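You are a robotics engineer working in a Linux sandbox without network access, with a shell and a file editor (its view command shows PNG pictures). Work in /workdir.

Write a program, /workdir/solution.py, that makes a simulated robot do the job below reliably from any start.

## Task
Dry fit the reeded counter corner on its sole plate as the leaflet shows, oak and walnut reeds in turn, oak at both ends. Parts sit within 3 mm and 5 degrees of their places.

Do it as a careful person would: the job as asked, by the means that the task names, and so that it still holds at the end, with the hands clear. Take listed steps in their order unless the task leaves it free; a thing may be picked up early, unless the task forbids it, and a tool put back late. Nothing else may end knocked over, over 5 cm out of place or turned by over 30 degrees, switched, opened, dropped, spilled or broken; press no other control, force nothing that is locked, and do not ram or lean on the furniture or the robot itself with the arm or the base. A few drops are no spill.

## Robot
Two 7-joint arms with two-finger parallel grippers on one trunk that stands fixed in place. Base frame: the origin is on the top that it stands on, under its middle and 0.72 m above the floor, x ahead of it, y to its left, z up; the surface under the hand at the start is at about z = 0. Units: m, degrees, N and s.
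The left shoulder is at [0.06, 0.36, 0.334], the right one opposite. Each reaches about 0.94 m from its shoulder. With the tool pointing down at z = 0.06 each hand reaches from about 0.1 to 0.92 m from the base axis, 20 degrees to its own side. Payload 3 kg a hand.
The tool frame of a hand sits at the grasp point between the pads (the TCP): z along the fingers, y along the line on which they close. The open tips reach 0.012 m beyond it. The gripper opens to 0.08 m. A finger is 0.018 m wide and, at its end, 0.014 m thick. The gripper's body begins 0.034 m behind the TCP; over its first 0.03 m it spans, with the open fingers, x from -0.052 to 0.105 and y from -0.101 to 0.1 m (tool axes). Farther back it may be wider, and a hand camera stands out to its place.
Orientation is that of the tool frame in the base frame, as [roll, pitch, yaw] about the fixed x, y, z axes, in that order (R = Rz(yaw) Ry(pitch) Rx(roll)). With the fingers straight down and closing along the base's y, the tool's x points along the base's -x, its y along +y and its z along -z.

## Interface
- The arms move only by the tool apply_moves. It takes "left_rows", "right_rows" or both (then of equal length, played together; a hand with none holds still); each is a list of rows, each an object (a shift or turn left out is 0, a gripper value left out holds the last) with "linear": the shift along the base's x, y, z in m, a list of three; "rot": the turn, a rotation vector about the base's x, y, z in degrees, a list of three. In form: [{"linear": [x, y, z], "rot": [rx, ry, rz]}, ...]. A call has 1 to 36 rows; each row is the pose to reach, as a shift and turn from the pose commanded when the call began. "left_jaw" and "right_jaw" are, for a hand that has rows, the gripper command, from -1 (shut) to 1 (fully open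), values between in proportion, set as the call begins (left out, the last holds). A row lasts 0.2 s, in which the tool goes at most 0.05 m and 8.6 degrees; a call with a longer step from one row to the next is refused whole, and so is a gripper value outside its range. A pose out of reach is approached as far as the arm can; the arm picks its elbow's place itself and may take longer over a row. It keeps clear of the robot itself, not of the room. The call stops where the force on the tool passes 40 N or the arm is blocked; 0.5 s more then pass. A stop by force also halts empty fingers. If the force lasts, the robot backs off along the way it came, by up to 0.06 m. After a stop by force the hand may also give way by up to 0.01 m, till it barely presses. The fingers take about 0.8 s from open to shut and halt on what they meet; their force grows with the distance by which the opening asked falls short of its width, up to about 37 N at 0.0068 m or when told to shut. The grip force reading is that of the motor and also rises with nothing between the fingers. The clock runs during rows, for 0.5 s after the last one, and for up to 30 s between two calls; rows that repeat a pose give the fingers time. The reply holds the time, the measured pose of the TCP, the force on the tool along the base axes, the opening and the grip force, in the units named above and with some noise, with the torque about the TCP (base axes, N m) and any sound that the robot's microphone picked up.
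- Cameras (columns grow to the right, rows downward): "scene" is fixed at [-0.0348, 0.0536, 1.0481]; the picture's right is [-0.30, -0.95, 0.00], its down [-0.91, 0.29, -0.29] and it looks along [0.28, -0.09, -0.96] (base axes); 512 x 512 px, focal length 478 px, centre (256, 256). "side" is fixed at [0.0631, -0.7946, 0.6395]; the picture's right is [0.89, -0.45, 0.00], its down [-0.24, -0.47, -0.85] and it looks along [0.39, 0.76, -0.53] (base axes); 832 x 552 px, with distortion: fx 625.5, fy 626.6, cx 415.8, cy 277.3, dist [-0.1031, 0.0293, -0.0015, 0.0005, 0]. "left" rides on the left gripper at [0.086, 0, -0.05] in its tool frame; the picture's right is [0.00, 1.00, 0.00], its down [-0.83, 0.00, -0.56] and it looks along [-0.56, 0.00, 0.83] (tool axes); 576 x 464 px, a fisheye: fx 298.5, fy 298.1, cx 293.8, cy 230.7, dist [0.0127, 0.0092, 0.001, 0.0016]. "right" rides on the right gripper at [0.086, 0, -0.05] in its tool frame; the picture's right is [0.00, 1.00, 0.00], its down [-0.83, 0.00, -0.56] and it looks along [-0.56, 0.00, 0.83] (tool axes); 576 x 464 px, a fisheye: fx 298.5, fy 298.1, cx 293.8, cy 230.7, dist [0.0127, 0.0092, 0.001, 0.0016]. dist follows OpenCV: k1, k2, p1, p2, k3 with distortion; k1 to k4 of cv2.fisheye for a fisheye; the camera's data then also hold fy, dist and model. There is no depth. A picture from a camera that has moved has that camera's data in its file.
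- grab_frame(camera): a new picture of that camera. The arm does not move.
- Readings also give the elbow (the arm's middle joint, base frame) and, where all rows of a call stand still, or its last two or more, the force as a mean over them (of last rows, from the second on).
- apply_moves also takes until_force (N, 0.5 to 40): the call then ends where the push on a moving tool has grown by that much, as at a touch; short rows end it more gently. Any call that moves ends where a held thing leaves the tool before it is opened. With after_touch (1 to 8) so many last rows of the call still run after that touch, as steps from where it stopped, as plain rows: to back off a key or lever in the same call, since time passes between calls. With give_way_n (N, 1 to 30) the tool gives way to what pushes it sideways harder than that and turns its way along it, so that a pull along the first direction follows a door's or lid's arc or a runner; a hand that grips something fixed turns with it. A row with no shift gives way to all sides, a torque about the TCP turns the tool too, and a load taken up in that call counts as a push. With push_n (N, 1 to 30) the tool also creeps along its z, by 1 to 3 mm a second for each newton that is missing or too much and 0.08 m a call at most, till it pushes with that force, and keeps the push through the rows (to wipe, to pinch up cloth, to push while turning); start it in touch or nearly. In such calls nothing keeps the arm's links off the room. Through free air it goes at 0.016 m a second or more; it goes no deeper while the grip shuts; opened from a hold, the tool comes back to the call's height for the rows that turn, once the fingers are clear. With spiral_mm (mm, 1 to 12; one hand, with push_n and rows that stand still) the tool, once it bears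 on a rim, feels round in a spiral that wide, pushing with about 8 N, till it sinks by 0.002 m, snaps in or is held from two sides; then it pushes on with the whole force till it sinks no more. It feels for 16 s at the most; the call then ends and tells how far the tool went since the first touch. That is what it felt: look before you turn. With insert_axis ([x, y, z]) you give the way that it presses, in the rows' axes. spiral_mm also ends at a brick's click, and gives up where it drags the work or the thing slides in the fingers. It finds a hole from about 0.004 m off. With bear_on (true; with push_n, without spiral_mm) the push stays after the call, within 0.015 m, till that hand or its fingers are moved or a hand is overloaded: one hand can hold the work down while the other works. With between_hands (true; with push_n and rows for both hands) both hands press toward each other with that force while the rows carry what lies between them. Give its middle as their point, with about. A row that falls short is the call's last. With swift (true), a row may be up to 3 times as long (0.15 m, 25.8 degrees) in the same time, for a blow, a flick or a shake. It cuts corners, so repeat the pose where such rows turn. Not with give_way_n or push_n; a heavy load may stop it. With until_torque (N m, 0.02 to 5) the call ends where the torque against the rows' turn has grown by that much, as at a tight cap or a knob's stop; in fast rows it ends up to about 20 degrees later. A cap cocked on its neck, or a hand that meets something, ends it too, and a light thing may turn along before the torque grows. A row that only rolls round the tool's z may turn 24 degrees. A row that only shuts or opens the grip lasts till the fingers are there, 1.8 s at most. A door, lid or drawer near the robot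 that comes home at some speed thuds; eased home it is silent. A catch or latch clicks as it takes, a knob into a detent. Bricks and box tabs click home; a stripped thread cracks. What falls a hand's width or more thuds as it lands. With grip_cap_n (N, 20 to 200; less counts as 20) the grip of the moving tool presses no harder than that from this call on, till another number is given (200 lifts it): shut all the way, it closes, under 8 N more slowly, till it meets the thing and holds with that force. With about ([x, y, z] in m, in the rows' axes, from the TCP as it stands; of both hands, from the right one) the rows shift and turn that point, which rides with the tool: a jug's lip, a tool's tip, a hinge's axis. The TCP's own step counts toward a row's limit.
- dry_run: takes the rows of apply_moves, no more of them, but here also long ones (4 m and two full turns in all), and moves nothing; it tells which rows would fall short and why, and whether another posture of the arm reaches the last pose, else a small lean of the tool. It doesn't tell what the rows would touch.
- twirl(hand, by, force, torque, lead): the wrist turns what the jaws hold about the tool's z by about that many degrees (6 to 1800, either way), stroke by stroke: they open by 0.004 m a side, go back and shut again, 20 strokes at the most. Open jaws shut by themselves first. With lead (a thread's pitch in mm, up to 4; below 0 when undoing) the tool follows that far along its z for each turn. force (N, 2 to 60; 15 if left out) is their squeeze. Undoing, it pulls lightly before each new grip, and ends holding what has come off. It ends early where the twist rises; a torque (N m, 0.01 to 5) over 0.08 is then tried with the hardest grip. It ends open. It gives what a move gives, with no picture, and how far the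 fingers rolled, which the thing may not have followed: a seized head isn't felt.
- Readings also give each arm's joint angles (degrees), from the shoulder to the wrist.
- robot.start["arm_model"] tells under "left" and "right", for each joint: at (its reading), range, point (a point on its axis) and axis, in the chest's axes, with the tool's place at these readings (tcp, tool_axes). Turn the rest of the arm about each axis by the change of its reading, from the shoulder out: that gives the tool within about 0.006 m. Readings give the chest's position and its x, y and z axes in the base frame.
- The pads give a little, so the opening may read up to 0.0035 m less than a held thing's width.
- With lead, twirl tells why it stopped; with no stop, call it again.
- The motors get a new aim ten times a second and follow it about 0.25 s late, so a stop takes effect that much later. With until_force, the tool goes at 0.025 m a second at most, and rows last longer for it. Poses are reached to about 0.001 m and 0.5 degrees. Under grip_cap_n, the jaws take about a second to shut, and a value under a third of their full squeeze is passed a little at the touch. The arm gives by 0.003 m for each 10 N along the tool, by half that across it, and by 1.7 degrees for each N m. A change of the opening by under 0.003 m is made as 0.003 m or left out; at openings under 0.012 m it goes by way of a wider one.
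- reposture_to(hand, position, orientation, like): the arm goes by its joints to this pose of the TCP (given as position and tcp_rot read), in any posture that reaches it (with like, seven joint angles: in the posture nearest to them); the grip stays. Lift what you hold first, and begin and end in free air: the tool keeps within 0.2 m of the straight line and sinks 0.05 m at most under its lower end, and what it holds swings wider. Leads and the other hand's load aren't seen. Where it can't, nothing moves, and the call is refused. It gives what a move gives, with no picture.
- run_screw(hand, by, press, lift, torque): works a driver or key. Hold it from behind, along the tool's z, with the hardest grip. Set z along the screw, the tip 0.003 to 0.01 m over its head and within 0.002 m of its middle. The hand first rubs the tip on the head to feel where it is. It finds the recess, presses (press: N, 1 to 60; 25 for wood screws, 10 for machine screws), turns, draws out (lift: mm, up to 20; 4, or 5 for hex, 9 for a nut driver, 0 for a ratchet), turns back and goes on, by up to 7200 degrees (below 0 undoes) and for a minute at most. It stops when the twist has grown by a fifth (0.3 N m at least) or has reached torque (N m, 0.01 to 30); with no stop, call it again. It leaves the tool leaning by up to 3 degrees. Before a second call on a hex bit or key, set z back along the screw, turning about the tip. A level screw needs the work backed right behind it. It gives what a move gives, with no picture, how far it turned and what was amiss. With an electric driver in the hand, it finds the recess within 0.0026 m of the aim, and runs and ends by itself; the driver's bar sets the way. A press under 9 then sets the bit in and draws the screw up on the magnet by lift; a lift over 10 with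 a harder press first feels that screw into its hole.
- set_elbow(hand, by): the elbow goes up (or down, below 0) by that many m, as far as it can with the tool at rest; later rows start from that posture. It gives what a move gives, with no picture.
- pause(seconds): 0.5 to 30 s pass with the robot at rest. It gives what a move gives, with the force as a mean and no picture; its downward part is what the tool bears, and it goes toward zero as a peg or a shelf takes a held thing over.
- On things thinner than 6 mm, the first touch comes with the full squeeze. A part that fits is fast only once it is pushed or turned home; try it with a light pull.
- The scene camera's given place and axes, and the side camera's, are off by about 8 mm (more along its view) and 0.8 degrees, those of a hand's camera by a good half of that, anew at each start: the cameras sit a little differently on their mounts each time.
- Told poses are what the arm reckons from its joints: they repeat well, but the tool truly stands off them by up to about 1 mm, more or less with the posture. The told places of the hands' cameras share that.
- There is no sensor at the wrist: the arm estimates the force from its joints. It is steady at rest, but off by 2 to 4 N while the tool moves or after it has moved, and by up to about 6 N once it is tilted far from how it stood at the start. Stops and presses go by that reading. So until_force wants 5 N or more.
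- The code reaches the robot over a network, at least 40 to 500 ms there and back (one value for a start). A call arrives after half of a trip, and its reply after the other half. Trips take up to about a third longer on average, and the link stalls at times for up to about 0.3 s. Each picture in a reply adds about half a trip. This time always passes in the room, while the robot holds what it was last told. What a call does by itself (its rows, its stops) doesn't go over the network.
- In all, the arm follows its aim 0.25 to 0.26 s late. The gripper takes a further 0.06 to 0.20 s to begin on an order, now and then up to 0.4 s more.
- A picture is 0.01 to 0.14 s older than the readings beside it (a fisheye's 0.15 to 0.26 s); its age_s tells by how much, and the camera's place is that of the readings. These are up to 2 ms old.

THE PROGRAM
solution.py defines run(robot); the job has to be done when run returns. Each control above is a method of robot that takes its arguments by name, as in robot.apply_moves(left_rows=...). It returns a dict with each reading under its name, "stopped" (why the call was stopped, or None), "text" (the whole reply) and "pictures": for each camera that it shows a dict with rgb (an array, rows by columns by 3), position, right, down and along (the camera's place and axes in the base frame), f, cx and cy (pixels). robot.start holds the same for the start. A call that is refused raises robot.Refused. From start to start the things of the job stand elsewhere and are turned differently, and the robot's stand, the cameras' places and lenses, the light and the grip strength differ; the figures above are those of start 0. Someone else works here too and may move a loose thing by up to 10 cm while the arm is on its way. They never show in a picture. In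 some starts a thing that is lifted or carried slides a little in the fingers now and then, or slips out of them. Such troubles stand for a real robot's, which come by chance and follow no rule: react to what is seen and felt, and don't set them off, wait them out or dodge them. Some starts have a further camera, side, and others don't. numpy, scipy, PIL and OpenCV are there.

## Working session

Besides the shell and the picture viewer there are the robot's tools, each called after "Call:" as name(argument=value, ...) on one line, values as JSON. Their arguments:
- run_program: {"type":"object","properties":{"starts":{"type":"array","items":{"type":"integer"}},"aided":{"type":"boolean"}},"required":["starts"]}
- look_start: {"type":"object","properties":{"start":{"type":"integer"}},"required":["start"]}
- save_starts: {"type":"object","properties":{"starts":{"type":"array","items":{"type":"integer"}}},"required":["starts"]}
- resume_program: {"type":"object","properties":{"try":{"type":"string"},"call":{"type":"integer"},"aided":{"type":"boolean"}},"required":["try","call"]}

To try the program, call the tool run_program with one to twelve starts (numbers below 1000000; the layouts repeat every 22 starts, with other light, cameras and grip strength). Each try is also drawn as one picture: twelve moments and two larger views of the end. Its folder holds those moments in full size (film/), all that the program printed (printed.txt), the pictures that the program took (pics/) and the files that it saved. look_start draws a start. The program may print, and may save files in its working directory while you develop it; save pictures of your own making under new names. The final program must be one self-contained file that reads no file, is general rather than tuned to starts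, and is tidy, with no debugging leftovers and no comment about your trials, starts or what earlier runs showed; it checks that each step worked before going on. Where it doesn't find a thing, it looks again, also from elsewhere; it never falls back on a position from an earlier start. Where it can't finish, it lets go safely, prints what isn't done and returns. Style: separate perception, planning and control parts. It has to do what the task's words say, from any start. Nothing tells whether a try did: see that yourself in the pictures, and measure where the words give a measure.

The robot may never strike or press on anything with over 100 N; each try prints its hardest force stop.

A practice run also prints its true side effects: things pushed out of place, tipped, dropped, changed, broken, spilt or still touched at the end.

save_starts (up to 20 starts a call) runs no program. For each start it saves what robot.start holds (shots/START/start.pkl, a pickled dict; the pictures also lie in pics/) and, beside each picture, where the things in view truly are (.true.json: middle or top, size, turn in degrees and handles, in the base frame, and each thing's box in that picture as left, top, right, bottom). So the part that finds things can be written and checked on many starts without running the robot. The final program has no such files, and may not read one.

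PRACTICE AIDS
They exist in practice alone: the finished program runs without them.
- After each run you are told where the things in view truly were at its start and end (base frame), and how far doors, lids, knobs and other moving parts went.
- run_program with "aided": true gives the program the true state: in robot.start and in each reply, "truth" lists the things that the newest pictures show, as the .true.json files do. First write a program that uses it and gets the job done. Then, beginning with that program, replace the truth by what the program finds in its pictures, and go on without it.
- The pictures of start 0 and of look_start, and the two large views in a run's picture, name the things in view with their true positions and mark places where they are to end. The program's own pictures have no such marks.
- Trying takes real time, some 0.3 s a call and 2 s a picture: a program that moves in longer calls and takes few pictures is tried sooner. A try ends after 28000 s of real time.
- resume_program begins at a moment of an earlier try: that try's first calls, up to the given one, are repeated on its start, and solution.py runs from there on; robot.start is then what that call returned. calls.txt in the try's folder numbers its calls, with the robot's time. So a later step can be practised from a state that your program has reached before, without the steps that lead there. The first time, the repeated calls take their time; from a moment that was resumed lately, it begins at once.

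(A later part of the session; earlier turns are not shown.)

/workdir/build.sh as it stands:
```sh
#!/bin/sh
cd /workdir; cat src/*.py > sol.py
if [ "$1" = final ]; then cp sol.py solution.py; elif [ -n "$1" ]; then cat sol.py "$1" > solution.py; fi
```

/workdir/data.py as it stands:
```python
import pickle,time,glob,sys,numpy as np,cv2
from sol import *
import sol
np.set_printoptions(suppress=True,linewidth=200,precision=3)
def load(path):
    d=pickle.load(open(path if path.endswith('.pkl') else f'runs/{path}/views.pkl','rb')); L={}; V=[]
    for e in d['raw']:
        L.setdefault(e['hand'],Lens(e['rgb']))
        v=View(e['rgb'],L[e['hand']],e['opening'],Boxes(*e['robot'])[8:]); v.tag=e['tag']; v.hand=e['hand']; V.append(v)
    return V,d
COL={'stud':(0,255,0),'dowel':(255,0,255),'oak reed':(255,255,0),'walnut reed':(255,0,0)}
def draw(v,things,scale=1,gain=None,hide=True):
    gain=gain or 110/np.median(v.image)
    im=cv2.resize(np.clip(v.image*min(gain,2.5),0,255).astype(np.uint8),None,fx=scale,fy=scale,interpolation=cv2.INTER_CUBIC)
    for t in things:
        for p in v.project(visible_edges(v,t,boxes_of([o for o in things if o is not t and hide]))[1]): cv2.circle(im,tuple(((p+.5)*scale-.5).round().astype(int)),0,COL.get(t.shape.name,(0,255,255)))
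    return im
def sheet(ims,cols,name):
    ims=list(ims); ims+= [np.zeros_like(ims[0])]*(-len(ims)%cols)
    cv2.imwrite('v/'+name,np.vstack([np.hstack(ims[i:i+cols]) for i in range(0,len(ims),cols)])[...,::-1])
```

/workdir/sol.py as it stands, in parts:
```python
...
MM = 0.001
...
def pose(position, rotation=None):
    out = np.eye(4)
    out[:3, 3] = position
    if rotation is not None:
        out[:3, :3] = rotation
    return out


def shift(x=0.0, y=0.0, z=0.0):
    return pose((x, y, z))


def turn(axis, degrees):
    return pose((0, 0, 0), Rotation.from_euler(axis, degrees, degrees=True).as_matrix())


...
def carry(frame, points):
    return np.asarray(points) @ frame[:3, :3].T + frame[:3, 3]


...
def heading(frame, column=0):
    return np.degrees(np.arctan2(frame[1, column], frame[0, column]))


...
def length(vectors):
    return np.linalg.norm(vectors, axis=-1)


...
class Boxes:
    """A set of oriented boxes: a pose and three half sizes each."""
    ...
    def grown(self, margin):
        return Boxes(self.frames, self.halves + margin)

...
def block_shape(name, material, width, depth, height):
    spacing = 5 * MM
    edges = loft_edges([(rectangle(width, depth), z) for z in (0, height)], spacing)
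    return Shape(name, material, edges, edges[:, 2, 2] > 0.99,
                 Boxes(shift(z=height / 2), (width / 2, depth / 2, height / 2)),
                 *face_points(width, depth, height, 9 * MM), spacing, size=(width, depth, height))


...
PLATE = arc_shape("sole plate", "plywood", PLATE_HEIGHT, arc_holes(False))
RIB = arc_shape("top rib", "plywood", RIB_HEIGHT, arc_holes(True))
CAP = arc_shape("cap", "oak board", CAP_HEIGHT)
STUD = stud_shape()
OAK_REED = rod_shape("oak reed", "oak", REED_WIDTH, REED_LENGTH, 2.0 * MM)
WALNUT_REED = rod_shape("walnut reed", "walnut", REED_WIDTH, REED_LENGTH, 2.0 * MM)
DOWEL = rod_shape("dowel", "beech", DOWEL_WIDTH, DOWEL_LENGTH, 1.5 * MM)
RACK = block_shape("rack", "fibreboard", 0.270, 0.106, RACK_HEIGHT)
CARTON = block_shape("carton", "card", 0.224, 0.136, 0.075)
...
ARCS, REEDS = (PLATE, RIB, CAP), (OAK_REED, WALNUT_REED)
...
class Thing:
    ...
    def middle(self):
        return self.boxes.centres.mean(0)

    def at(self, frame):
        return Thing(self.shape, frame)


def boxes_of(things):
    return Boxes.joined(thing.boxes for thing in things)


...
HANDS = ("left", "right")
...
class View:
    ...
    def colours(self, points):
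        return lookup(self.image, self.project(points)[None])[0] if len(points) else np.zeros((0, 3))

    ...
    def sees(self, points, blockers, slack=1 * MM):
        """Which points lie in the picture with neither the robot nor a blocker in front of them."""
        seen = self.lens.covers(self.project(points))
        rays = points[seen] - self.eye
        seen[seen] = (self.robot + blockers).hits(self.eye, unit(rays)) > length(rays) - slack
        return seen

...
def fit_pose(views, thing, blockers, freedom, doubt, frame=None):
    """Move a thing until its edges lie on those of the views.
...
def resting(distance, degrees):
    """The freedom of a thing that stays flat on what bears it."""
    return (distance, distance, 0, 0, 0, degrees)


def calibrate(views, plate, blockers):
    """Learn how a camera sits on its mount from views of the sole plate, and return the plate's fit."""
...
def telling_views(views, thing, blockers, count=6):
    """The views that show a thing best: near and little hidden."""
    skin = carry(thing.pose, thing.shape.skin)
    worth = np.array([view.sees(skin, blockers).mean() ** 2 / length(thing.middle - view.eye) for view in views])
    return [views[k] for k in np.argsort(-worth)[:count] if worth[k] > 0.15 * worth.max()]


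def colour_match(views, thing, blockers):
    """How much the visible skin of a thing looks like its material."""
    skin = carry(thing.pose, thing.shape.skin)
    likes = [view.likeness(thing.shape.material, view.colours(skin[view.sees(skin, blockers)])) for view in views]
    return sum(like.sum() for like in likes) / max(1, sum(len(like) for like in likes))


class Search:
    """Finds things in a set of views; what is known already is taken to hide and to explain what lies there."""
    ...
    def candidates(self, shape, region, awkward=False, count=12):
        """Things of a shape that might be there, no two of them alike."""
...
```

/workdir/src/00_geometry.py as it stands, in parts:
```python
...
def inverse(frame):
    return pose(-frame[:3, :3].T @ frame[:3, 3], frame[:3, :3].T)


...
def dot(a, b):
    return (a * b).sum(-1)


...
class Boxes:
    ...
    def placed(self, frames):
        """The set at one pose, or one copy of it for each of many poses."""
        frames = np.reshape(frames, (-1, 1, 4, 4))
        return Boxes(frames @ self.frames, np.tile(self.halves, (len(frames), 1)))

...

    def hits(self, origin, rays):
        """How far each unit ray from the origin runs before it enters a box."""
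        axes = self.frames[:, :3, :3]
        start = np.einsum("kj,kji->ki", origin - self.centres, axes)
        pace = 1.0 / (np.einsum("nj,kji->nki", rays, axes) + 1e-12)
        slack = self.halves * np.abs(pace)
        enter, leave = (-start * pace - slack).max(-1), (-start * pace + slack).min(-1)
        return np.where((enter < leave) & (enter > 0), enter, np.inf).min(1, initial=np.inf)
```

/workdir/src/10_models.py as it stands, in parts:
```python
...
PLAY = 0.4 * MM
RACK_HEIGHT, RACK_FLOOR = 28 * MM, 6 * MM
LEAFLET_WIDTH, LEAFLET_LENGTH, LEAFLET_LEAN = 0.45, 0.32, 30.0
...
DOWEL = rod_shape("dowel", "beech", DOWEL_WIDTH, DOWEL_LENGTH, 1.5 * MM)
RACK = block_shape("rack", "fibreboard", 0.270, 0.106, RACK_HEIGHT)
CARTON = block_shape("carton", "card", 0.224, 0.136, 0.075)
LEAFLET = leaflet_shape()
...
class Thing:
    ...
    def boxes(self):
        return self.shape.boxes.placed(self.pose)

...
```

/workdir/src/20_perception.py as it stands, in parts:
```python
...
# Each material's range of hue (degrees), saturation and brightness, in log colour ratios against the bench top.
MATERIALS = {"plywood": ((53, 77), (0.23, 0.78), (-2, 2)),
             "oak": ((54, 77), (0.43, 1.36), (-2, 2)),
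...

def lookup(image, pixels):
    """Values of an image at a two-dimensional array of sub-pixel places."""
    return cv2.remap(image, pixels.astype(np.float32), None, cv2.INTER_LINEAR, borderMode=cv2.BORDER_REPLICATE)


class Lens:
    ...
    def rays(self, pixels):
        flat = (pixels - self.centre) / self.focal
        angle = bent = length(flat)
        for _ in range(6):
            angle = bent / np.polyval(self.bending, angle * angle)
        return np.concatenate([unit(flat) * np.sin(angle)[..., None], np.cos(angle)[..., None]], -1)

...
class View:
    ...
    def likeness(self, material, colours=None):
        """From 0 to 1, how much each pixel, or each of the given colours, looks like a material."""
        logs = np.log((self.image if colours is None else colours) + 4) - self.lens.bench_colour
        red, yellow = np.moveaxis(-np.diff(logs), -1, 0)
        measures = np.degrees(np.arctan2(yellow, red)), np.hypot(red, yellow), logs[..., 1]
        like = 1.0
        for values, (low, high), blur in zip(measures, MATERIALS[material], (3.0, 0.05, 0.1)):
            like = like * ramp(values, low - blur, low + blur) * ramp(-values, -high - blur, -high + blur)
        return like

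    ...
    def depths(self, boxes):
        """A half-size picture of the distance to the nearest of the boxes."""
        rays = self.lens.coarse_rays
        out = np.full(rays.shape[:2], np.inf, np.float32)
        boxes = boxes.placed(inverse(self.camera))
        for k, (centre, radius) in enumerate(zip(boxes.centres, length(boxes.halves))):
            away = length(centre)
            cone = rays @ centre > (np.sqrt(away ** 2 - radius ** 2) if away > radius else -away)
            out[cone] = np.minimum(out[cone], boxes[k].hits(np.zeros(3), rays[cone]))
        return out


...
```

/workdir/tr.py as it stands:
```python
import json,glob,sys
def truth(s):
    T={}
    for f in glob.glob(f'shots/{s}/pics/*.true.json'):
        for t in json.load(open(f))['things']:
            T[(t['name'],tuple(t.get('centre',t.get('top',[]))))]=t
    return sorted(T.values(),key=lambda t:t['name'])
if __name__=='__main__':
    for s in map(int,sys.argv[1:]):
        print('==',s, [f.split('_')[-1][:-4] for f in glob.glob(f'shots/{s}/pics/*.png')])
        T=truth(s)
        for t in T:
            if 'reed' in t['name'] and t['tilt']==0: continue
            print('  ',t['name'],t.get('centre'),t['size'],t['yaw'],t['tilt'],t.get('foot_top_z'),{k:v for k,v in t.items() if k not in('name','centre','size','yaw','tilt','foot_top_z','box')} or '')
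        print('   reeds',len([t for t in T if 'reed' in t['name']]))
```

Call:
run_program(starts=[5,7,8,11,12,14,18,20], aided=true)

```text
start 5: the program ran to its end; ended at 98 s after 60 calls; force stops 0; side effects: none; picture: runs/008_start5/film.png
truly, at the start (base frame, m): curved top rib middle [0.144, 0.133, 0.009], turned -5.0 degrees; curved oak cap middle [0.239, -0.374, 0.011], turned 100.0 degrees; oak reed middle [0.423, 0.286, 0.059], turned -93.0 degrees; walnut reed middle [0.421, 0.232, 0.059], turned -93.0 degrees; oak reed middle [0.418, 0.178, 0.059], turned -93.0 degrees; walnut reed middle [0.478, 0.256, 0.059], turned -93.0 degrees; oak reed middle [0.475, 0.202, 0.059], turned -93.0 degrees; walnut reed middle [0.415, 0.124, 0.059], turned -93.0 degrees; oak reed middle [0.473, 0.148, 0.059], turned -93.0 degrees; walnut reed middle [0.47, 0.094, 0.059], turned -93.0 degrees; oak reed middle [0.413, 0.07, 0.059], turned -93.0 degrees; plywood stud middle [0.521, -0.228, 0.051], turned -75.0 degrees; plywood stud middle [0.285, -0.232, 0.02], turned 81.0 degrees; plywood stud middle [0.528, -0.486, 0.051], turned 156.0 degrees; plywood stud middle [0.334, -0.193, 0.051], turned -145.0 degrees; beech dowel middle [0.516, 0.004, 0.014], turned 81.0 degrees
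truly, at the end (base frame, m): curved top rib middle [0.144, 0.133, 0.009], turned -5.0 degrees; curved oak cap middle [0.239, -0.374, 0.011], turned 100.0 degrees; oak reed middle [0.423, 0.286, 0.059], turned -93.0 degrees; walnut reed middle [0.421, 0.232, 0.059], turned -93.0 degrees; oak reed middle [0.418, 0.178, 0.059], turned -93.0 degrees; walnut reed middle [0.478, 0.256, 0.059], turned -93.0 degrees; oak reed middle [0.475, 0.202, 0.059], turned -93.0 degrees; walnut reed middle [0.415, 0.124, 0.059], turned -93.0 degrees; oak reed middle [0.473, 0.148, 0.059], turned -93.0 degrees; walnut reed middle [0.47, 0.094, 0.059], turned -93.0 degrees; oak reed middle [0.413, 0.07, 0.059], turned -93.0 degrees; plywood stud middle [0.521, -0.228, 0.051], turned -75.0 degrees; plywood stud middle [0.285, -0.232, 0.02], turned 81.0 degrees; plywood stud middle [0.528, -0.486, 0.051], turned 156.0 degrees; plywood stud middle [0.334, -0.193, 0.051], turned -145.0 degrees; beech dowel middle [0.516, 0.004, 0.014], turned 81.0 degrees

start 7: the program ran to its end; ended at 119 s after 61 calls; force stops 0; side effects: none; picture: runs/008_start7/film.png
truly, at the start (base frame, m): curved top rib middle [0.158, 0.591, 0.009], turned 134.0 degrees; curved oak cap middle [0.236, -0.192, 0.011], turned -84.0 degrees; oak reed middle [0.394, 0.579, 0.059], turned -95.0 degrees; walnut reed middle [0.39, 0.526, 0.059], turned -95.0 degrees; oak reed middle [0.386, 0.472, 0.059], turned -95.0 degrees; walnut reed middle [0.448, 0.548, 0.059], turned -95.0 degrees; oak reed middle [0.444, 0.494, 0.059], turned -95.0 degrees; walnut reed middle [0.382, 0.418, 0.059], turned -95.0 degrees; oak reed middle [0.44, 0.44, 0.059], turned -95.0 degrees; walnut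 reed middle [0.435, 0.387, 0.059], turned -95.0 degrees; oak reed middle [0.377, 0.364, 0.059], turned -95.0 degrees; plywood stud middle [0.344, 0.227, 0.051], turned 44.0 degrees; plywood stud middle [0.462, 0.131, 0.051], turned 56.0 degrees; plywood stud middle [0.481, 0.02, 0.051], turned -101.0 degrees; plywood stud middle [0.143, -0.109, 0.051], turned -83.0 degrees; beech dowel middle [0.475, -0.094, 0.014], turned -150.0 degrees
truly, at the end (base frame, m): curved top rib middle [0.158, 0.591, 0.009], turned 134.0 degrees; curved oak cap middle [0.236, -0.192, 0.011], turned -84.0 degrees; oak reed middle [0.394, 0.579, 0.059], turned -95.0 degrees; walnut reed middle [0.39, 0.526, 0.059], turned -95.0 degrees; oak reed middle [0.386, 0.472, 0.059], turned -95.0 degrees; walnut reed middle [0.448, 0.548, 0.059], turned -95.0 degrees; oak reed middle [0.444, 0.494, 0.059], turned -95.0 degrees; walnut reed middle [0.382, 0.418, 0.059], turned -95.0 degrees; oak reed middle [0.44, 0.44, 0.059], turned -95.0 degrees; walnut reed middle [0.435, 0.387, 0.059], turned -95.0 degrees; oak reed middle [0.377, 0.364, 0.059], turned -95.0 degrees; plywood stud middle [0.344, 0.227, 0.051], turned 44.0 degrees; plywood stud middle [0.462, 0.131, 0.051], turned 56.0 degrees; plywood stud middle [0.481, 0.02, 0.051], turned -101.0 degrees; plywood stud middle [0.143, -0.109, 0.051], turned -83.0 degrees; beech dowel middle [0.475, -0.094, 0.014], turned -150.0 degrees

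start 8: the program ran to its end; ended at 118 s after 61 calls; force stops 0; side effects: none; picture: runs/008_start8/film.png
truly, at the start (base frame, m): curved top rib middle [0.211, 0.303, 0.009], turned -81.0 degrees; curved oak cap middle [0.138, -0.176, 0.011], turned 13.0 degrees; oak reed middle [0.447, 0.385, 0.059], turned -96.0 degrees; walnut reed middle [0.441, 0.331, 0.059], turned -96.0 degrees; oak reed middle [0.435, 0.278, 0.059], turned -96.0 degrees; walnut reed middle [0.499, 0.352, 0.059], turned -96.0 degrees; oak reed middle [0.493, 0.298, 0.059], turned -96.0 degrees; walnut reed middle [0.429, 0.224, 0.059], turned -96.0 degrees; oak reed middle [0.487, 0.245, 0.059], turned -96.0 degrees; walnut reed middle [0.481, 0.191, 0.059], turned -96.0 degrees; oak reed middle [0.423, 0.17, 0.059], turned -96.0 degrees; plywood stud middle [0.403, -0.001, 0.02], turned 74.0 degrees; plywood stud middle [0.33, 0.104, 0.053], turned -134.0 degrees; plywood stud middle [0.434, 0.046, 0.051], turned -104.0 degrees; plywood stud middle [0.515, -0.025, 0.051], turned -155.0 degrees; beech dowel middle [0.413, -0.412, 0.014], turned 146.0 degrees
truly, at the end (base frame, m): curved top rib middle [0.211, 0.303, 0.009], turned -81.0 degrees; curved oak cap middle [0.138, -0.176, 0.011], turned 13.0 degrees; oak reed middle [0.447, 0.385, 0.059], turned -96.0 degrees; walnut reed middle [0.441, 0.331, 0.059], turned -96.0 degrees; oak reed middle [0.435, 0.278, 0.059], turned -96.0 degrees; walnut reed middle [0.499, 0.352, 0.059], turned -96.0 degrees; oak reed middle [0.493, 0.298, 0.059], turned -96.0 degrees; walnut reed middle [0.429, 0.224, 0.059], turned -96.0 degrees; oak reed middle [0.487, 0.245, 0.059], turned -96.0 degrees; walnut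 reed middle [0.481, 0.191, 0.059], turned -96.0 degrees; oak reed middle [0.423, 0.17, 0.059], turned -96.0 degrees; plywood stud middle [0.403, -0.001, 0.02], turned 74.0 degrees; plywood stud middle [0.33, 0.104, 0.053], turned -134.0 degrees; plywood stud middle [0.434, 0.046, 0.051], turned -104.0 degrees; plywood stud middle [0.515, -0.025, 0.051], turned -155.0 degrees; beech dowel middle [0.413, -0.412, 0.014], turned 146.0 degrees

start 11: the program ran to its end; ended at 105 s after 60 calls; force stops 0; side effects: none; picture: runs/008_start11/film.png
truly, at the start (base frame, m): curved top rib middle [0.252, 0.168, 0.009], turned -124.0 degrees; curved oak cap middle [0.289, -0.294, 0.011], turned -94.0 degrees; oak reed middle [0.442, 0.453, 0.059], turned -87.0 degrees; walnut reed middle [0.445, 0.399, 0.059], turned -87.0 degrees; oak reed middle [0.448, 0.345, 0.059], turned -87.0 degrees; walnut reed middle [0.499, 0.429, 0.059], turned -87.0 degrees; oak reed middle [0.502, 0.375, 0.059], turned -87.0 degrees; walnut reed middle [0.45, 0.292, 0.059], turned -87.0 degrees; oak reed middle [0.505, 0.321, 0.059], turned -87.0 degrees; walnut reed middle [0.508, 0.267, 0.059], turned -87.0 degrees; oak reed middle [0.453, 0.238, 0.059], turned -87.0 degrees; plywood stud middle [0.421, 0.123, 0.051], turned 54.0 degrees; plywood stud middle [0.414, -0.432, 0.02], turned 62.0 degrees; plywood stud middle [0.516, -0.015, 0.051], turned 45.0 degrees; plywood stud middle [0.425, -0.005, 0.051], turned 0.0 degrees; beech dowel middle [0.198, -0.309, 0.014], turned -83.0 degrees
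truly, at the end (base frame, m): curved top rib middle [0.252, 0.168, 0.009], turned -124.0 degrees; curved oak cap middle [0.289, -0.294, 0.011], turned -94.0 degrees; oak reed middle [0.442, 0.453, 0.059], turned -87.0 degrees; walnut reed middle [0.445, 0.399, 0.059], turned -87.0 degrees; oak reed middle [0.448, 0.345, 0.059], turned -87.0 degrees; walnut reed middle [0.499, 0.429, 0.059], turned -87.0 degrees; oak reed middle [0.502, 0.375, 0.059], turned -87.0 degrees; walnut reed middle [0.45, 0.292, 0.059], turned -87.0 degrees; oak reed middle [0.505, 0.321, 0.059], turned -87.0 degrees; walnut reed middle [0.508, 0.267, 0.059], turned -87.0 degrees; oak reed middle [0.453, 0.238, 0.059], turned -87.0 degrees; plywood stud middle [0.421, 0.123, 0.051], turned 54.0 degrees; plywood stud middle [0.414, -0.432, 0.02], turned 62.0 degrees; plywood stud middle [0.516, -0.015, 0.051], turned 45.0 degrees; plywood stud middle [0.425, -0.005, 0.051], turned 0.0 degrees; beech dowel middle [0.198, -0.309, 0.014], turned -83.0 degrees

start 12: the program ran to its end; ended at 111 s after 60 calls; force stops 0; side effects: none; picture: runs/008_start12/film.png
truly, at the start (base frame, m): curved top rib middle [0.23, 0.339, 0.009], turned -80.0 degrees; curved oak cap middle [0.119, -0.041, 0.011], turned -88.0 degrees; oak reed middle [0.394, 0.376, 0.059], turned -88.0 degrees; walnut reed middle [0.396, 0.322, 0.059], turned -88.0 degrees; oak reed middle [0.398, 0.268, 0.059], turned -88.0 degrees; walnut reed middle [0.451, 0.351, 0.059], turned -88.0 degrees; oak reed middle [0.453, 0.297, 0.059], turned -88.0 degrees; walnut reed middle [0.4, 0.214, 0.059], turned -88.0 degrees; oak reed middle [0.455, 0.243, 0.059], turned -88.0 degrees; walnut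 reed middle [0.457, 0.189, 0.059], turned -88.0 degrees; oak reed middle [0.401, 0.16, 0.059], turned -88.0 degrees; plywood stud middle [0.352, -0.021, 0.009], turned 134.0 degrees; plywood stud middle [0.489, -0.417, 0.051], turned 61.0 degrees; plywood stud middle [0.259, -0.292, 0.051], turned -142.0 degrees; plywood stud middle [0.36, -0.535, 0.02], turned 4.0 degrees; beech dowel middle [0.182, -0.38, 0.014], turned -122.0 degrees
truly, at the end (base frame, m): curved top rib middle [0.23, 0.339, 0.009], turned -80.0 degrees; curved oak cap middle [0.119, -0.041, 0.011], turned -88.0 degrees; oak reed middle [0.394, 0.376, 0.059], turned -88.0 degrees; walnut reed middle [0.396, 0.322, 0.059], turned -88.0 degrees; oak reed middle [0.398, 0.268, 0.059], turned -88.0 degrees; walnut reed middle [0.451, 0.351, 0.059], turned -88.0 degrees; oak reed middle [0.453, 0.297, 0.059], turned -88.0 degrees; walnut reed middle [0.4, 0.214, 0.059], turned -88.0 degrees; oak reed middle [0.455, 0.243, 0.059], turned -88.0 degrees; walnut reed middle [0.457, 0.189, 0.059], turned -88.0 degrees; oak reed middle [0.401, 0.16, 0.059], turned -88.0 degrees; plywood stud middle [0.352, -0.021, 0.009], turned 134.0 degrees; plywood stud middle [0.489, -0.417, 0.051], turned 61.0 degrees; plywood stud middle [0.259, -0.292, 0.051], turned -142.0 degrees; plywood stud middle [0.36, -0.535, 0.02], turned 4.0 degrees; beech dowel middle [0.182, -0.38, 0.014], turned -122.0 degrees

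start 14: the program ran to its end; ended at 110 s after 61 calls; force stops 0; side effects: none; picture: runs/008_start14/film.png
truly, at the start (base frame, m): curved top rib middle [0.273, 0.146, 0.009], turned -102.0 degrees; curved oak cap middle [0.219, -0.52, 0.011], turned 163.0 degrees; oak reed middle [0.444, 0.246, 0.059], turned -86.0 degrees; walnut reed middle [0.448, 0.192, 0.059], turned -86.0 degrees; oak reed middle [0.451, 0.138, 0.059], turned -86.0 degrees; walnut reed middle [0.502, 0.223, 0.059], turned -86.0 degrees; oak reed middle [0.505, 0.169, 0.059], turned -86.0 degrees; walnut reed middle [0.454, 0.085, 0.059], turned -86.0 degrees; oak reed middle [0.509, 0.115, 0.059], turned -86.0 degrees; walnut reed middle [0.512, 0.061, 0.059], turned -86.0 degrees; oak reed middle [0.458, 0.031, 0.059], turned -86.0 degrees; plywood stud middle [0.486, -0.103, 0.051], turned -144.0 degrees; plywood stud middle [0.52, -0.358, 0.051], turned -137.0 degrees; plywood stud middle [0.532, -0.222, 0.009], turned -14.0 degrees; plywood stud middle [0.347, -0.296, 0.051], turned -71.0 degrees; beech dowel middle [0.499, -0.047, 0.014], turned -59.0 degrees
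truly, at the end (base frame, m): curved top rib middle [0.273, 0.146, 0.009], turned -102.0 degrees; curved oak cap middle [0.219, -0.52, 0.011], turned 163.0 degrees; oak reed middle [0.444, 0.246, 0.059], turned -86.0 degrees; walnut reed middle [0.448, 0.192, 0.059], turned -86.0 degrees; oak reed middle [0.451, 0.138, 0.059], turned -86.0 degrees; walnut reed middle [0.502, 0.223, 0.059], turned -86.0 degrees; oak reed middle [0.505, 0.169, 0.059], turned -86.0 degrees; walnut reed middle [0.454, 0.085, 0.059], turned -86.0 degrees; oak reed middle [0.509, 0.115, 0.059], turned -86.0 degrees; walnut reed middle [0.512, 0.061, 0.059], turned -86.0 degrees; oak reed middle [0.458, 0.031, 0.059], turned -86.0 degrees; plywood stud middle [0.486, -0.103, 0.051], turned -144.0 degrees; plywood stud middle [0.52, -0.358, 0.051], turned -137.0 degrees; plywood stud middle [0.532, -0.222, 0.009], turned -14.0 degrees; plywood stud middle [0.347, -0.296, 0.051], turned -71.0 degrees; beech dowel middle [0.499, -0.047, 0.014], turned -59.0 degrees

start 18: the program ran to its end; ended at 115 s after 61 calls; force stops 0; side effects: none; picture: runs/008_start18/film.png
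truly, at the start (base frame, m): curved top rib middle [0.129, 0.161, 0.009], turned -4.0 degrees; curved oak cap middle [0.214, -0.319, 0.011], turned 105.0 degrees; oak reed middle [0.429, 0.399, 0.059], turned -94.0 degrees; walnut reed middle [0.425, 0.345, 0.059], turned -94.0 degrees; oak reed middle [0.421, 0.291, 0.059], turned -94.0 degrees; walnut reed middle [0.483, 0.368, 0.059], turned -94.0 degrees; oak reed middle [0.479, 0.314, 0.059], turned -94.0 degrees; walnut reed middle [0.417, 0.237, 0.059], turned -94.0 degrees; oak reed middle [0.475, 0.26, 0.059], turned -94.0 degrees; walnut reed middle [0.471, 0.206, 0.059], turned -94.0 degrees; oak reed middle [0.413, 0.183, 0.059], turned -94.0 degrees; plywood stud middle [0.209, -0.146, 0.051], turned -7.0 degrees; plywood stud middle [0.552, -0.282, 0.051], turned 72.0 degrees; plywood stud middle [0.36, -0.052, 0.01], turned -2.0 degrees; plywood stud middle [0.463, -0.441, 0.051], turned -101.0 degrees; beech dowel middle [0.421, -0.07, 0.014], turned 33.0 degrees
truly, at the end (base frame, m): curved top rib middle [0.129, 0.161, 0.009], turned -4.0 degrees; curved oak cap middle [0.214, -0.319, 0.011], turned 105.0 degrees; oak reed middle [0.429, 0.399, 0.059], turned -94.0 degrees; walnut reed middle [0.425, 0.345, 0.059], turned -94.0 degrees; oak reed middle [0.421, 0.291, 0.059], turned -94.0 degrees; walnut reed middle [0.483, 0.368, 0.059], turned -94.0 degrees; oak reed middle [0.479, 0.314, 0.059], turned -94.0 degrees; walnut reed middle [0.417, 0.237, 0.059], turned -94.0 degrees; oak reed middle [0.475, 0.26, 0.059], turned -94.0 degrees; walnut reed middle [0.471, 0.206, 0.059], turned -94.0 degrees; oak reed middle [0.413, 0.183, 0.059], turned -94.0 degrees; plywood stud middle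 [0.209, -0.146, 0.051], turned -7.0 degrees; plywood stud middle [0.552, -0.282, 0.051], turned 72.0 degrees; plywood stud middle [0.36, -0.052, 0.01], turned -2.0 degrees; plywood stud middle [0.463, -0.441, 0.051], turned -101.0 degrees; beech dowel middle [0.421, -0.07, 0.014], turned 33.0 degrees

start 20: the program ran to its end; ended at 119 s after 61 calls; force stops 0; side effects: none; picture: runs/008_start20/film.png
truly, at the start (base frame, m): curved top rib middle [0.286, 0.158, 0.009], turned 117.0 degrees; curved oak cap middle [0.127, -0.555, 0.011], turned -177.0 degrees; oak reed middle [0.458, 0.101, 0.059], turned -96.0 degrees; walnut reed middle [0.453, 0.048, 0.059], turned -96.0 degrees; oak reed middle [0.448, -0.006, 0.059], turned -96.0 degrees; walnut reed middle [0.511, 0.069, 0.059], turned -96.0 degrees; oak reed middle [0.506, 0.015, 0.059], turned -96.0 degrees; walnut reed middle [0.443, -0.06, 0.059], turned -96.0 degrees; oak reed middle [0.501, -0.038, 0.059], turned -96.0 degrees; walnut reed middle [0.496, -0.092, 0.059], turned -96.0 degrees; oak reed middle [0.437, -0.114, 0.059], turned -96.0 degrees; plywood stud middle [0.476, -0.616, 0.051], turned -41.0 degrees; plywood stud middle [0.52, -0.546, 0.051], turned -74.0 degrees; plywood stud middle [0.523, -0.3, 0.051], turned 43.0 degrees; plywood stud middle [0.401, -0.247, 0.051], turned 67.0 degrees; beech dowel middle [0.204, -0.222, 0.014], turned 91.0 degrees
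truly, at the end (base frame, m): curved top rib middle [0.286, 0.158, 0.009], turned 117.0 degrees; curved oak cap middle [0.127, -0.555, 0.011], turned -177.0 degrees; oak reed middle [0.458, 0.101, 0.059], turned -96.0 degrees; walnut reed middle [0.453, 0.048, 0.059], turned -96.0 degrees; oak reed middle [0.448, -0.006, 0.059], turned -96.0 degrees; walnut reed middle [0.511, 0.069, 0.059], turned -96.0 degrees; oak reed middle [0.506, 0.015, 0.059], turned -96.0 degrees; walnut reed middle [0.443, -0.06, 0.059], turned -96.0 degrees; oak reed middle [0.501, -0.038, 0.059], turned -96.0 degrees; walnut reed middle [0.496, -0.092, 0.059], turned -96.0 degrees; oak reed middle [0.437, -0.114, 0.059], turned -96.0 degrees; plywood stud middle [0.476, -0.616, 0.051], turned -41.0 degrees; plywood stud middle [0.52, -0.546, 0.051], turned -74.0 degrees; plywood stud middle [0.523, -0.3, 0.051], turned 43.0 degrees; plywood stud middle [0.401, -0.247, 0.051], turned 67.0 degrees; beech dowel middle [0.204, -0.222, 0.014], turned 91.0 degrees
```

```bash
cd /workdir && cat >> data.py <<'E'
from tr import truth as _truth
SH={'curved top rib':RIB,'curved oak cap':CAP,'oak reed':OAK_REED,'walnut reed':WALNUT_REED,'plywood stud':STUD,'beech dowel':DOWEL}
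def truth(st):
    out=[]
    for t in _truth(st%22):
        sh=SH[t['name']]; c=np.array(t['centre'])
        if sh in ARCS: T=pose(c*(1,1,0))@turn('z',t['yaw']-90)@shift(-.1442)
        elif t['tilt']<45: T=pose(c)@turn('z',t['yaw'])
        else: T=pose(c)
        th=Thing(sh,T); th.tilt=t['tilt']; th.yaw=t['yaw']; out.append(th)
    return out
RUNS=sorted(p.split('/')[1] for p in glob.glob('runs/00[78]_*/views.pkl'))
def stno(run): return int(run.split('start')[1])
def calibrated(run):
    V,d=load(run); import os
    f=f'runs/{run}/cal.pkl'
    if not os.path.exists(f):
        plate=Search(V[:12],[]).candidates(PLATE,(0.15,.4,-.35,.35),count=1)[0]
        for h in HANDS: fit=calibrate([v for v in V if v.hand==h],plate,Boxes()); print(run,h,'%.2f'%fit.support,plate.at(fit.pose).middle*1e3,round(heading(fit.pose),2))
        pickle.dump(({v.hand:v.lens.error for v in V},fit.pose),open(f,'wb'))
    e,P=pickle.load(open(f,'rb'))
    for v in V: v.lens.error=e[v.hand]
    return V,Thing(PLATE,P)
E
cat > t5.py <<'E'
from data import *
out={}
for run in RUNS:
    V,plate=calibrated(run); T=[t for t in truth(stno(run)) if t.tilt<45]+[plate]
    S=Search(V,T)
    for shape in(CARTON,RACK):
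        got=[]
        for th in S.candidates(shape,(0.3,.75,plate.middle[1]-.55,plate.middle[1]+.55),count=8):
            if all(length(th.middle-g.middle)>.15 for g in got) and len(got)<2:
                f=fit_pose(telling_views(V,th,Boxes()),th,boxes_of(T),resting(.02,8),12*MM); got.append(th.at(f.pose))
        T+=got
    pickle.dump([(t.shape.name,t.pose) for t in T],open(f'runs/{run}/things.pkl','wb'))
    for t in T:
        B=boxes_of([o for o in T if o is not t])
        sk=carry(t.pose,t.shape.skin)
        for v in V:
            c=v.colours(sk[v.sees(sk,B.grown(.003))]); out.setdefault(t.shape.name,[]).append(np.c_[np.log(c+4)-v.lens.bench_colour,np.full(len(c),stno(run)*2+(v.hand=='right'))])
pickle.dump(out,open('col.pkl','wb'))
for k,v in out.items():
    v=np.concatenate(v); r,y=(-np.diff(v[:,:3])).T; P=(3,10,50,90,97)
    print('%-12s'%k,'hue',np.percentile(np.degrees(np.arctan2(y,r)),P).round(),'sat',np.percentile(np.hypot(r,y),P).round(2),'val',np.percentile(v[:,1],P).round(2))
E
python3 t5.py
```

```text
007_start0 left 0.99 [283.988  49.983  12.   ] -179.97
007_start0 right 0.97 [284.622  49.361  12.   ] 179.94
007_start1 left 0.99 [234.574 200.463  12.   ] 179.41
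007_start1 right 0.97 [234.685 201.427  12.   ] 180.0
007_start19 left 0.99 [ 284.696 -149.811   12.   ] 179.99
007_start19 right 0.99 [ 285.587 -150.381   12.   ] 179.94
008_start11 left 1.00 [248.863 170.911  12.   ] 145.98
008_start11 right 1.00 [248.964 170.42   12.   ] 145.97
008_start12 left 0.99 [234.612  -0.714  12.   ] 179.98
008_start12 right 0.99 [235.627  -0.617  12.   ] 179.95
008_start14 left 1.00 [ 285.24  -151.038   12.   ] -179.96
008_start14 right 0.99 [ 285.616 -150.467   12.   ] 179.98
008_start18 left 0.99 [284.424  -0.282  12.   ] -179.99
008_start18 right 0.99 [284.661  -0.105  12.   ] 179.95
008_start20 left 0.99 [ 284.987 -148.492   12.   ] -179.89
008_start20 right 0.99 [ 284.504 -149.583   12.   ] 179.97
008_start5 left 1.00 [284.036 -49.835  12.   ] -179.97
008_start5 right 0.98 [284.887 -49.528  12.   ] 179.98
008_start7 left 1.00 [235.373 200.806  12.   ] 179.96
008_start7 right 0.99 [235.095 200.202  12.   ] 179.93
008_start8 left 0.99 [284.016  49.919  12.   ] 179.98
008_start8 right 0.97 [284.671  49.379  12.   ] 179.95
dowel        hue [50. 53. 56. 57. 58.] sat [0.28 0.34 0.44 0.49 0.52] val [-0.67 -0.57 -0.21  0.19  0.41]
cap          hue [49. 51. 54. 56. 56.] sat [0.37 0.48 0.56 0.6  0.62] val [-0.27 -0.19 -0.02  0.11  0.18]
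top rib      hue [55. 57. 59. 60. 61.] sat [0.25 0.28 0.31 0.34 0.35] val [0.29 0.35 0.51 0.63 0.68]
oak reed     hue [57. 58. 60. 62. 62.] sat [0.5  0.51 0.63 0.7  0.75] val [-0.66 -0.53 -0.26  0.35  0.44]
stud         hue [54. 56. 58. 60. 61.] sat [0.33 0.34 0.37 0.42 0.45] val [-0.35 -0.21  0.07  0.33  0.47]
walnut reed  hue [30. 33. 41. 46. 49.] sat [0.33 0.35 0.62 0.71 0.76] val [-1.71 -1.56 -1.26 -0.45 -0.34]
sole plate   hue [56. 57. 59. 61. 62.] sat [0.27 0.29 0.32 0.34 0.35] val [0.28 0.37 0.52 0.62 0.67]
carton       hue [47. 49. 52. 55. 57.] sat [0.25 0.38 0.47 0.53 0.62] val [-0.05  0.03  0.23  0.33  0.39]
rack         hue [43. 44. 46. 48. 49.] sat [0.32 0.37 0.4  0.42 0.44] val [-0.23 -0.07  0.17  0.3   0.34]
```

```bash
cd /workdir && python3 - <<'E'
from data import *
out=pickle.load(open('col.pkl','rb')); out={k:np.concatenate(v) for k,v in out.items()}
print(list(out))
for c in np.unique(out['stud'][:,3]):
    s='%2d%s '%(c//2,'lr'[int(c%2)])
    for k,v in out.items():
        v=v[v[:,3]==c]; r,y=(-np.diff(v[:,:3])).T
        s+='| %2.0f %.2f %5.2f'%(np.median(np.degrees(np.arctan2(y,r))),np.median(np.hypot(r,y)),np.median(v[:,1])) if len(v) else '|              '
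    print(s)
o=pickle.load(open('runs/006_start21/out.pkl','rb'))
im=o[14]['pic']['rgb']; print(im.dtype, np.percentile(im.reshape(-1,3),[30,50,97],axis=0))
E
```

```text
['dowel', 'cap', 'top rib', 'oak reed', 'stud', 'walnut reed', 'sole plate', 'carton', 'rack']
 0l | 56 0.41 -0.11| 55 0.57  0.05| 59 0.30  0.54| 60 0.61 -0.12| 58 0.35  0.21| 40 0.58 -1.10| 59 0.30  0.57| 53 0.46  0.25| 46 0.39  0.18
 0r | 56 0.42 -0.15| 53 0.53  0.02| 58 0.29  0.50| 60 0.64 -0.29| 58 0.39 -0.02| 42 0.60 -1.29| 59 0.30  0.53| 53 0.46  0.24| 46 0.39  0.18
 1l | 51 0.27  0.04| 54 0.56  0.10| 59 0.31  0.62| 60 0.63 -0.20| 58 0.37  0.19| 39 0.61 -1.19| 60 0.32  0.60| 52 0.48  0.30| 46 0.40  0.24
 1r | 57 0.47 -0.44| 53 0.53  0.05| 57 0.27  0.55| 60 0.63 -0.16| 58 0.37  0.02| 42 0.61 -1.21| 59 0.30  0.56| 52 0.47  0.26| 46 0.39  0.23
 5l | 56 0.46 -0.29| 54 0.59 -0.09| 57 0.31  0.53| 60 0.63 -0.22| 57 0.38  0.12| 41 0.61 -1.25| 58 0.32  0.50| 53 0.48  0.20| 46 0.40  0.16
 5r | 56 0.44 -0.50| 53 0.55 -0.15| 58 0.30  0.43| 60 0.62 -0.35| 57 0.38 -0.08| 41 0.58 -1.37| 58 0.31  0.44| 53 0.47  0.08| 47 0.39  0.08
 7l | 55 0.44 -0.31| 54 0.58  0.00| 59 0.31  0.54| 60 0.62 -0.30| 58 0.36  0.12| 41 0.58 -1.24| 60 0.32  0.52| 52 0.47  0.23| 46 0.40  0.16
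 7r | 56 0.42 -0.41| 54 0.55  0.00| 59 0.30  0.48| 60 0.62 -0.26| 58 0.37  0.01| 44 0.60 -1.28| 60 0.32  0.48| 52 0.46  0.23| 46 0.39  0.20
 8l | 54 0.38  0.06| 55 0.56  0.11| 60 0.31  0.64| 60 0.61 -0.08| 59 0.37  0.22| 40 0.58 -1.07| 60 0.32  0.62| 52 0.47  0.31| 46 0.39  0.26
 8r | 56 0.43 -0.15| 53 0.54 -0.05| 58 0.30  0.47| 60 0.64 -0.31| 58 0.39 -0.01| 41 0.61 -1.29| 59 0.32  0.45| 52 0.47  0.21| 46 0.39  0.15
11l | 54 0.38 -0.11| 55 0.58  0.00|              | 60 0.63 -0.26| 59 0.35  0.16| 42 0.63 -1.25| 60 0.32  0.56| 52 0.48  0.25| 46 0.40  0.19
11r | 56 0.44 -0.30| 54 0.55 -0.00|              | 61 0.66 -0.31| 58 0.38  0.01| 43 0.64 -1.26| 60 0.31  0.54| 52 0.47  0.31| 46 0.39  0.23
12l | 54 0.35 -0.00| 53 0.56  0.02| 59 0.33  0.55| 59 0.62 -0.13| 57 0.36  0.20| 39 0.60 -1.14| 59 0.33  0.57| 51 0.48  0.29| 45 0.40  0.21
12r | 57 0.45 -0.10| 54 0.56 -0.03| 60 0.31  0.47| 61 0.68 -0.36| 58 0.38  0.08| 37 0.68 -1.44| 61 0.33  0.54| 52 0.48  0.26| 46 0.40  0.20
14l | 55 0.50 -0.52| 53 0.56 -0.16| 57 0.34  0.37| 59 0.65 -0.39| 56 0.38 -0.01| 41 0.66 -1.40| 56 0.34  0.35| 51 0.48  0.08| 45 0.41  0.03
14r | 56 0.51 -0.47| 53 0.55  0.03| 59 0.31  0.57| 60 0.65 -0.28| 58 0.38  0.04| 41 0.62 -1.28| 59 0.33  0.56| 52 0.48  0.27| 46 0.40  0.23
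18l | 56 0.43 -0.12| 55 0.58 -0.02| 59 0.33  0.54| 60 0.62 -0.14| 58 0.37  0.20| 41 0.60 -1.12| 60 0.33  0.56| 51 0.48  0.26| 45 0.40  0.21
18r | 56 0.46 -0.33| 54 0.55 -0.07| 60 0.31  0.45| 60 0.64 -0.34| 58 0.37 -0.01| 43 0.64 -1.40| 60 0.33  0.51| 52 0.47  0.15| 46 0.40  0.15
19l | 54 0.44 -0.38| 51 0.47 -0.22| 58 0.33  0.35| 59 0.63 -0.37| 57 0.37  0.02| 39 0.63 -1.42| 58 0.34  0.35| 51 0.48  0.04| 45 0.40  0.02
19r | 57 0.46 -0.44| 53 0.55 -0.03| 59 0.31  0.47| 60 0.64 -0.30| 58 0.37  0.02| 41 0.61 -1.29| 60 0.33  0.50| 52 0.48  0.17| 46 0.40  0.17
20l | 54 0.42 -0.16| 51 0.45 -0.21| 57 0.33  0.38| 60 0.65 -0.34| 57 0.38 -0.04| 41 0.67 -1.42| 57 0.34  0.35| 51 0.48  0.09| 45 0.41 -0.03
20r | 56 0.43 -0.09| 53 0.56 -0.02| 59 0.32  0.49| 60 0.67 -0.40| 57 0.38  0.01| 42 0.67 -1.42| 60 0.33  0.50| 52 0.48  0.21| 46 0.40  0.15
uint8 [[ 63.  67.  67.]
 [ 70.  74.  75.]
 [147. 136. 128.]]
```

```bash
cd /workdir && rm runs/008_start11/cal.pkl && python3 - <<'E'
p='src/20_perception.py'; s=open(p).read()
a=s.index('MATERIALS = {'); b=s.index('def lookup')
s=s[:a]+'''MATERIALS = {"plywood": ((52, 66), (0.21, 0.49), (-0.7, 1.2)),
             "oak": ((55, 68), (0.45, 0.92), (-1.1, 0.9)),
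             "oak board": ((47, 58), (0.40, 0.75), (-1.1, 0.5)),
             "walnut": ((20, 52), (0.25, 0.92), (-3.0, -0.22)),
             "beech": ((49, 62), (0.28, 0.60), (-1.0, 0.8)),
             "fibreboard": ((40, 50), (0.30, 0.56), (-1.1, 0.6)),
             "card": ((47, 59), (0.32, 0.70), (-0.9, 0.7)),
             "paper": ((-200, 200), (-1.0, 0.17), (0.2, 3.0))}


'''+s[b:]
s=s.replace('(3.0, 0.05, 0.1)','(2.5, 0.04, 0.1)')
open(p,'w').write(s)
E
./build.sh; cat > t6.py <<'E'
from data import *
from scipy.optimize import minimize
SHN={s.name:s for s in (PLATE,RIB,CAP,STUD,OAK_REED,WALNUT_REED,DOWEL,RACK,CARTON)}
D=[]
for run in ('007_start0','008_start7','008_start18'):
    V,plate=calibrated(run); T=[Thing(SHN[n],p) for n,p in pickle.load(open(f'runs/{run}/things.pkl','rb'))]
    D.append((V,T,plate))
def score(shape,old,dims,show=False):
    r=[]
    for V,T,_ in D:
        for t in T:
            if t.shape is old:
                B=boxes_of([o for o in T if o is not t]); th=Thing(shape,t.pose); f=fit_pose(telling_views(V,th,B,8),th,B,resting(.02,8),5*MM); r.append(f.support)
                if show: t.pose=f.pose
    return np.mean(r)
for old,x in ((RACK,[270,106,28]),(CARTON,[224,136,75])):
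    x=np.array(x,float); mk=lambda x:block_shape(old.name,old.material,*(x*MM))
    best=score(mk(x),old,x,True)
    for step in (4,2):
        for i in (0,1,2):
            for sg in (1,-1):
                while True:
                    y=x.copy(); y[i]+=sg*step; sc=score(mk(y),old,y)
                    if sc>best: best,x=sc,y
                    else: break
        print(old.name,x,best)
E
time python3 t6.py
```

```text
rack [270. 110.  24.] 0.8957562748360947
rack [270. 110.  26.] 0.9015123869258753
carton [228. 136.  71.] 0.8776112097144392
carton [230. 138.  69.] 0.9105508211829231
real	4m3.374s
user	4m2.882s
sys	0m0.465s
```

```bash
cd /workdir && python3 - <<'E'
p='src/10_models.py'; s=open(p).read()
s=s.replace('0.270, 0.106, RACK_HEIGHT','0.270, 0.110, RACK_HEIGHT').replace('RACK_HEIGHT, RACK_FLOOR = 28 * MM','RACK_HEIGHT, RACK_FLOOR = 26 * MM').replace('0.224, 0.136, 0.075','0.230, 0.140, 0.070')
open(p,'w').write(s)
p='src/00_geometry.py'; s=open(p).read()
a=s.index('    def hits')
s=s[:a]+'''    def hits(self, origin, rays):
        """How far each unit ray from the origin runs before it enters a box."""
        towards = self.centres - origin
        ray, box = np.nonzero(rays @ towards.T > np.sqrt(np.maximum(
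            dot(towards, towards) - dot(self.halves, self.halves), 0)))
        axes = self.frames[:, :3, :3]
        pace = 1.0 / (np.einsum("nj,nji->ni", rays[ray], axes[box]) + 1e-12)
        middle, slack = np.einsum("kj,kji->ki", towards, axes)[box] * pace, self.halves[box] * np.abs(pace)
        enter, leave = (middle - slack).max(1), (middle + slack).min(1)
        out = np.full(len(rays), np.inf)
        struck = (enter < leave) & (enter > 0)
        np.minimum.at(out, ray[struck], enter[struck])
        return out


'''
open(p,'w').write(s)
p='src/20_perception.py'; s=open(p).read()
a=s.index('        rays = self.lens.coarse_rays\n'); b=s.index('# ====',a)
s=s[:a]+'''        rays = self.lens.coarse_rays
        return boxes.placed(inverse(self.camera)).hits(np.zeros(3), rays.reshape(-1, 3)).reshape(rays.shape[:2])


'''+s[b:]
open(p,'w').write(s)
E
./build.sh; cat > t7.py <<'E'
from data import *
import cProfile,pstats
SHN={s.name:s for s in (PLATE,RIB,CAP,STUD,OAK_REED,WALNUT_REED,DOWEL,RACK,CARTON)}
run='007_start0'
V,plate=calibrated(run); T=[Thing(SHN[n],p) for n,p in pickle.load(open(f'runs/{run}/things.pkl','rb'))]
def go():
    for t in T:
        B=boxes_of([o for o in T if o is not t]); t0=time.time(); vs=telling_views(V,t,B); f=fit_pose(vs,t,B,resting(.02,8),5*MM); print(t.shape.name,'%.2f col %.2f %.2fs'%(f.support,colour_match(vs,t,B),time.time()-t0),(t.at(f.pose).middle-t.middle)*1e3)
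    t0=time.time(); S=Search(V,T[:8]); print(time.time()-t0)
    for sh in (RIB,CAP,STUD,DOWEL,LEAFLET):
        t0=time.time(); S.candidates(sh,(0,.75,-.6,.7)); print(sh.name,time.time()-t0)
cProfile.run('go()','prof'); pstats.Stats('prof').sort_stats('tottime').print_stats(10)
E
time python3 t7.py | cut -c1-140; python3 -c "import numpy,scipy,cv2;print(numpy.__version__,scipy.__version__,cv2.__version__)"
```

```text
dowel 0.98 col 1.00 0.34s [-1.021 -0.382  0.   ]
cap 0.84 col 0.90 0.39s [-0.407  0.128 -0.   ]
top rib 1.00 col 1.00 0.36s [-1.031 -0.651  0.   ]
oak reed 0.90 col 1.00 0.37s [-1.18 -0.08 -0.  ]
oak reed 0.90 col 1.00 0.43s [-1.246 -0.444 -0.   ]
oak reed 0.93 col 0.99 0.27s [-1.596  0.154 -0.   ]
oak reed 0.95 col 0.95 0.23s [-1.242 -0.009 -0.   ]
oak reed 0.90 col 0.99 0.31s [-0.913 -0.303 -0.   ]
stud 0.94 col 0.93 0.23s [-0.819 -1.21   0.   ]
stud 0.92 col 1.00 0.23s [-0.534 -1.14   0.   ]
stud 0.88 col 0.99 0.27s [-0.884 -0.279  0.   ]
walnut reed 0.93 col 1.00 0.23s [-1.789 -0.108 -0.   ]
walnut reed 0.96 col 0.94 0.32s [-0.879  0.101 -0.   ]
walnut reed 0.88 col 0.99 0.36s [-0.757 -0.38   0.   ]
walnut reed 0.97 col 1.00 0.29s [-0.978  0.154 -0.   ]
sole plate 0.99 col 1.00 0.62s [-0.279  0.264 -0.   ]
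carton 0.94 col 0.97 0.40s [ 5.22   0.845 -0.   ]
carton 0.89 col 0.94 0.37s [ 4.793 -0.558 -0.   ]
rack 0.83 col 0.90 0.32s [ 2.357  0.862 -0.   ]
rack 0.98 col 0.99 0.34s [ 2.296 -0.081  0.   ]
2.597147226333618
top rib 3.4993579387664795
cap 4.148013591766357
stud 4.637803077697754
dowel 3.627248764038086
leaflet 11.020349502563477
Sun Dec 27 07:51:50 2026    prof

         2465154 function calls (2465094 primitive calls) in 36.251 seconds

   Ordered by: internal time
   List reduced from 290 to 10 due to restriction <10>

   ncalls  tottime  percall  cumtime  percall filename:lineno(function)
      975    6.694    0.007   21.379    0.022 /workdir/sol.py:847(_poll)
    22470    4.133    0.000    5.813    0.000 /workdir/sol.py:587(project)
    95150    4.046    0.000    4.046    0.000 {method 'reduce' of 'numpy.ufunc' objects}
     1019    2.236    0.002   24.877    0.024 /workdir/sol.py:838(about)
     1098    1.813    0.002    3.231    0.003 /workdir/sol.py:173(hits)
    18630    1.771    0.000    4.756    0.000 /workdir/sol.py:600(covers)
    27036    1.762    0.000    1.773    0.000 /workdir/sol.py:57(carry)
    19248    0.742    0.000    0.742    0.000 {method 'nonzero' of 'numpy.ndarray' objects}


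2.3.5 1.16.1 4.12.0
real	0m38.260s
user	0m42.179s
sys	0m0.766s
```

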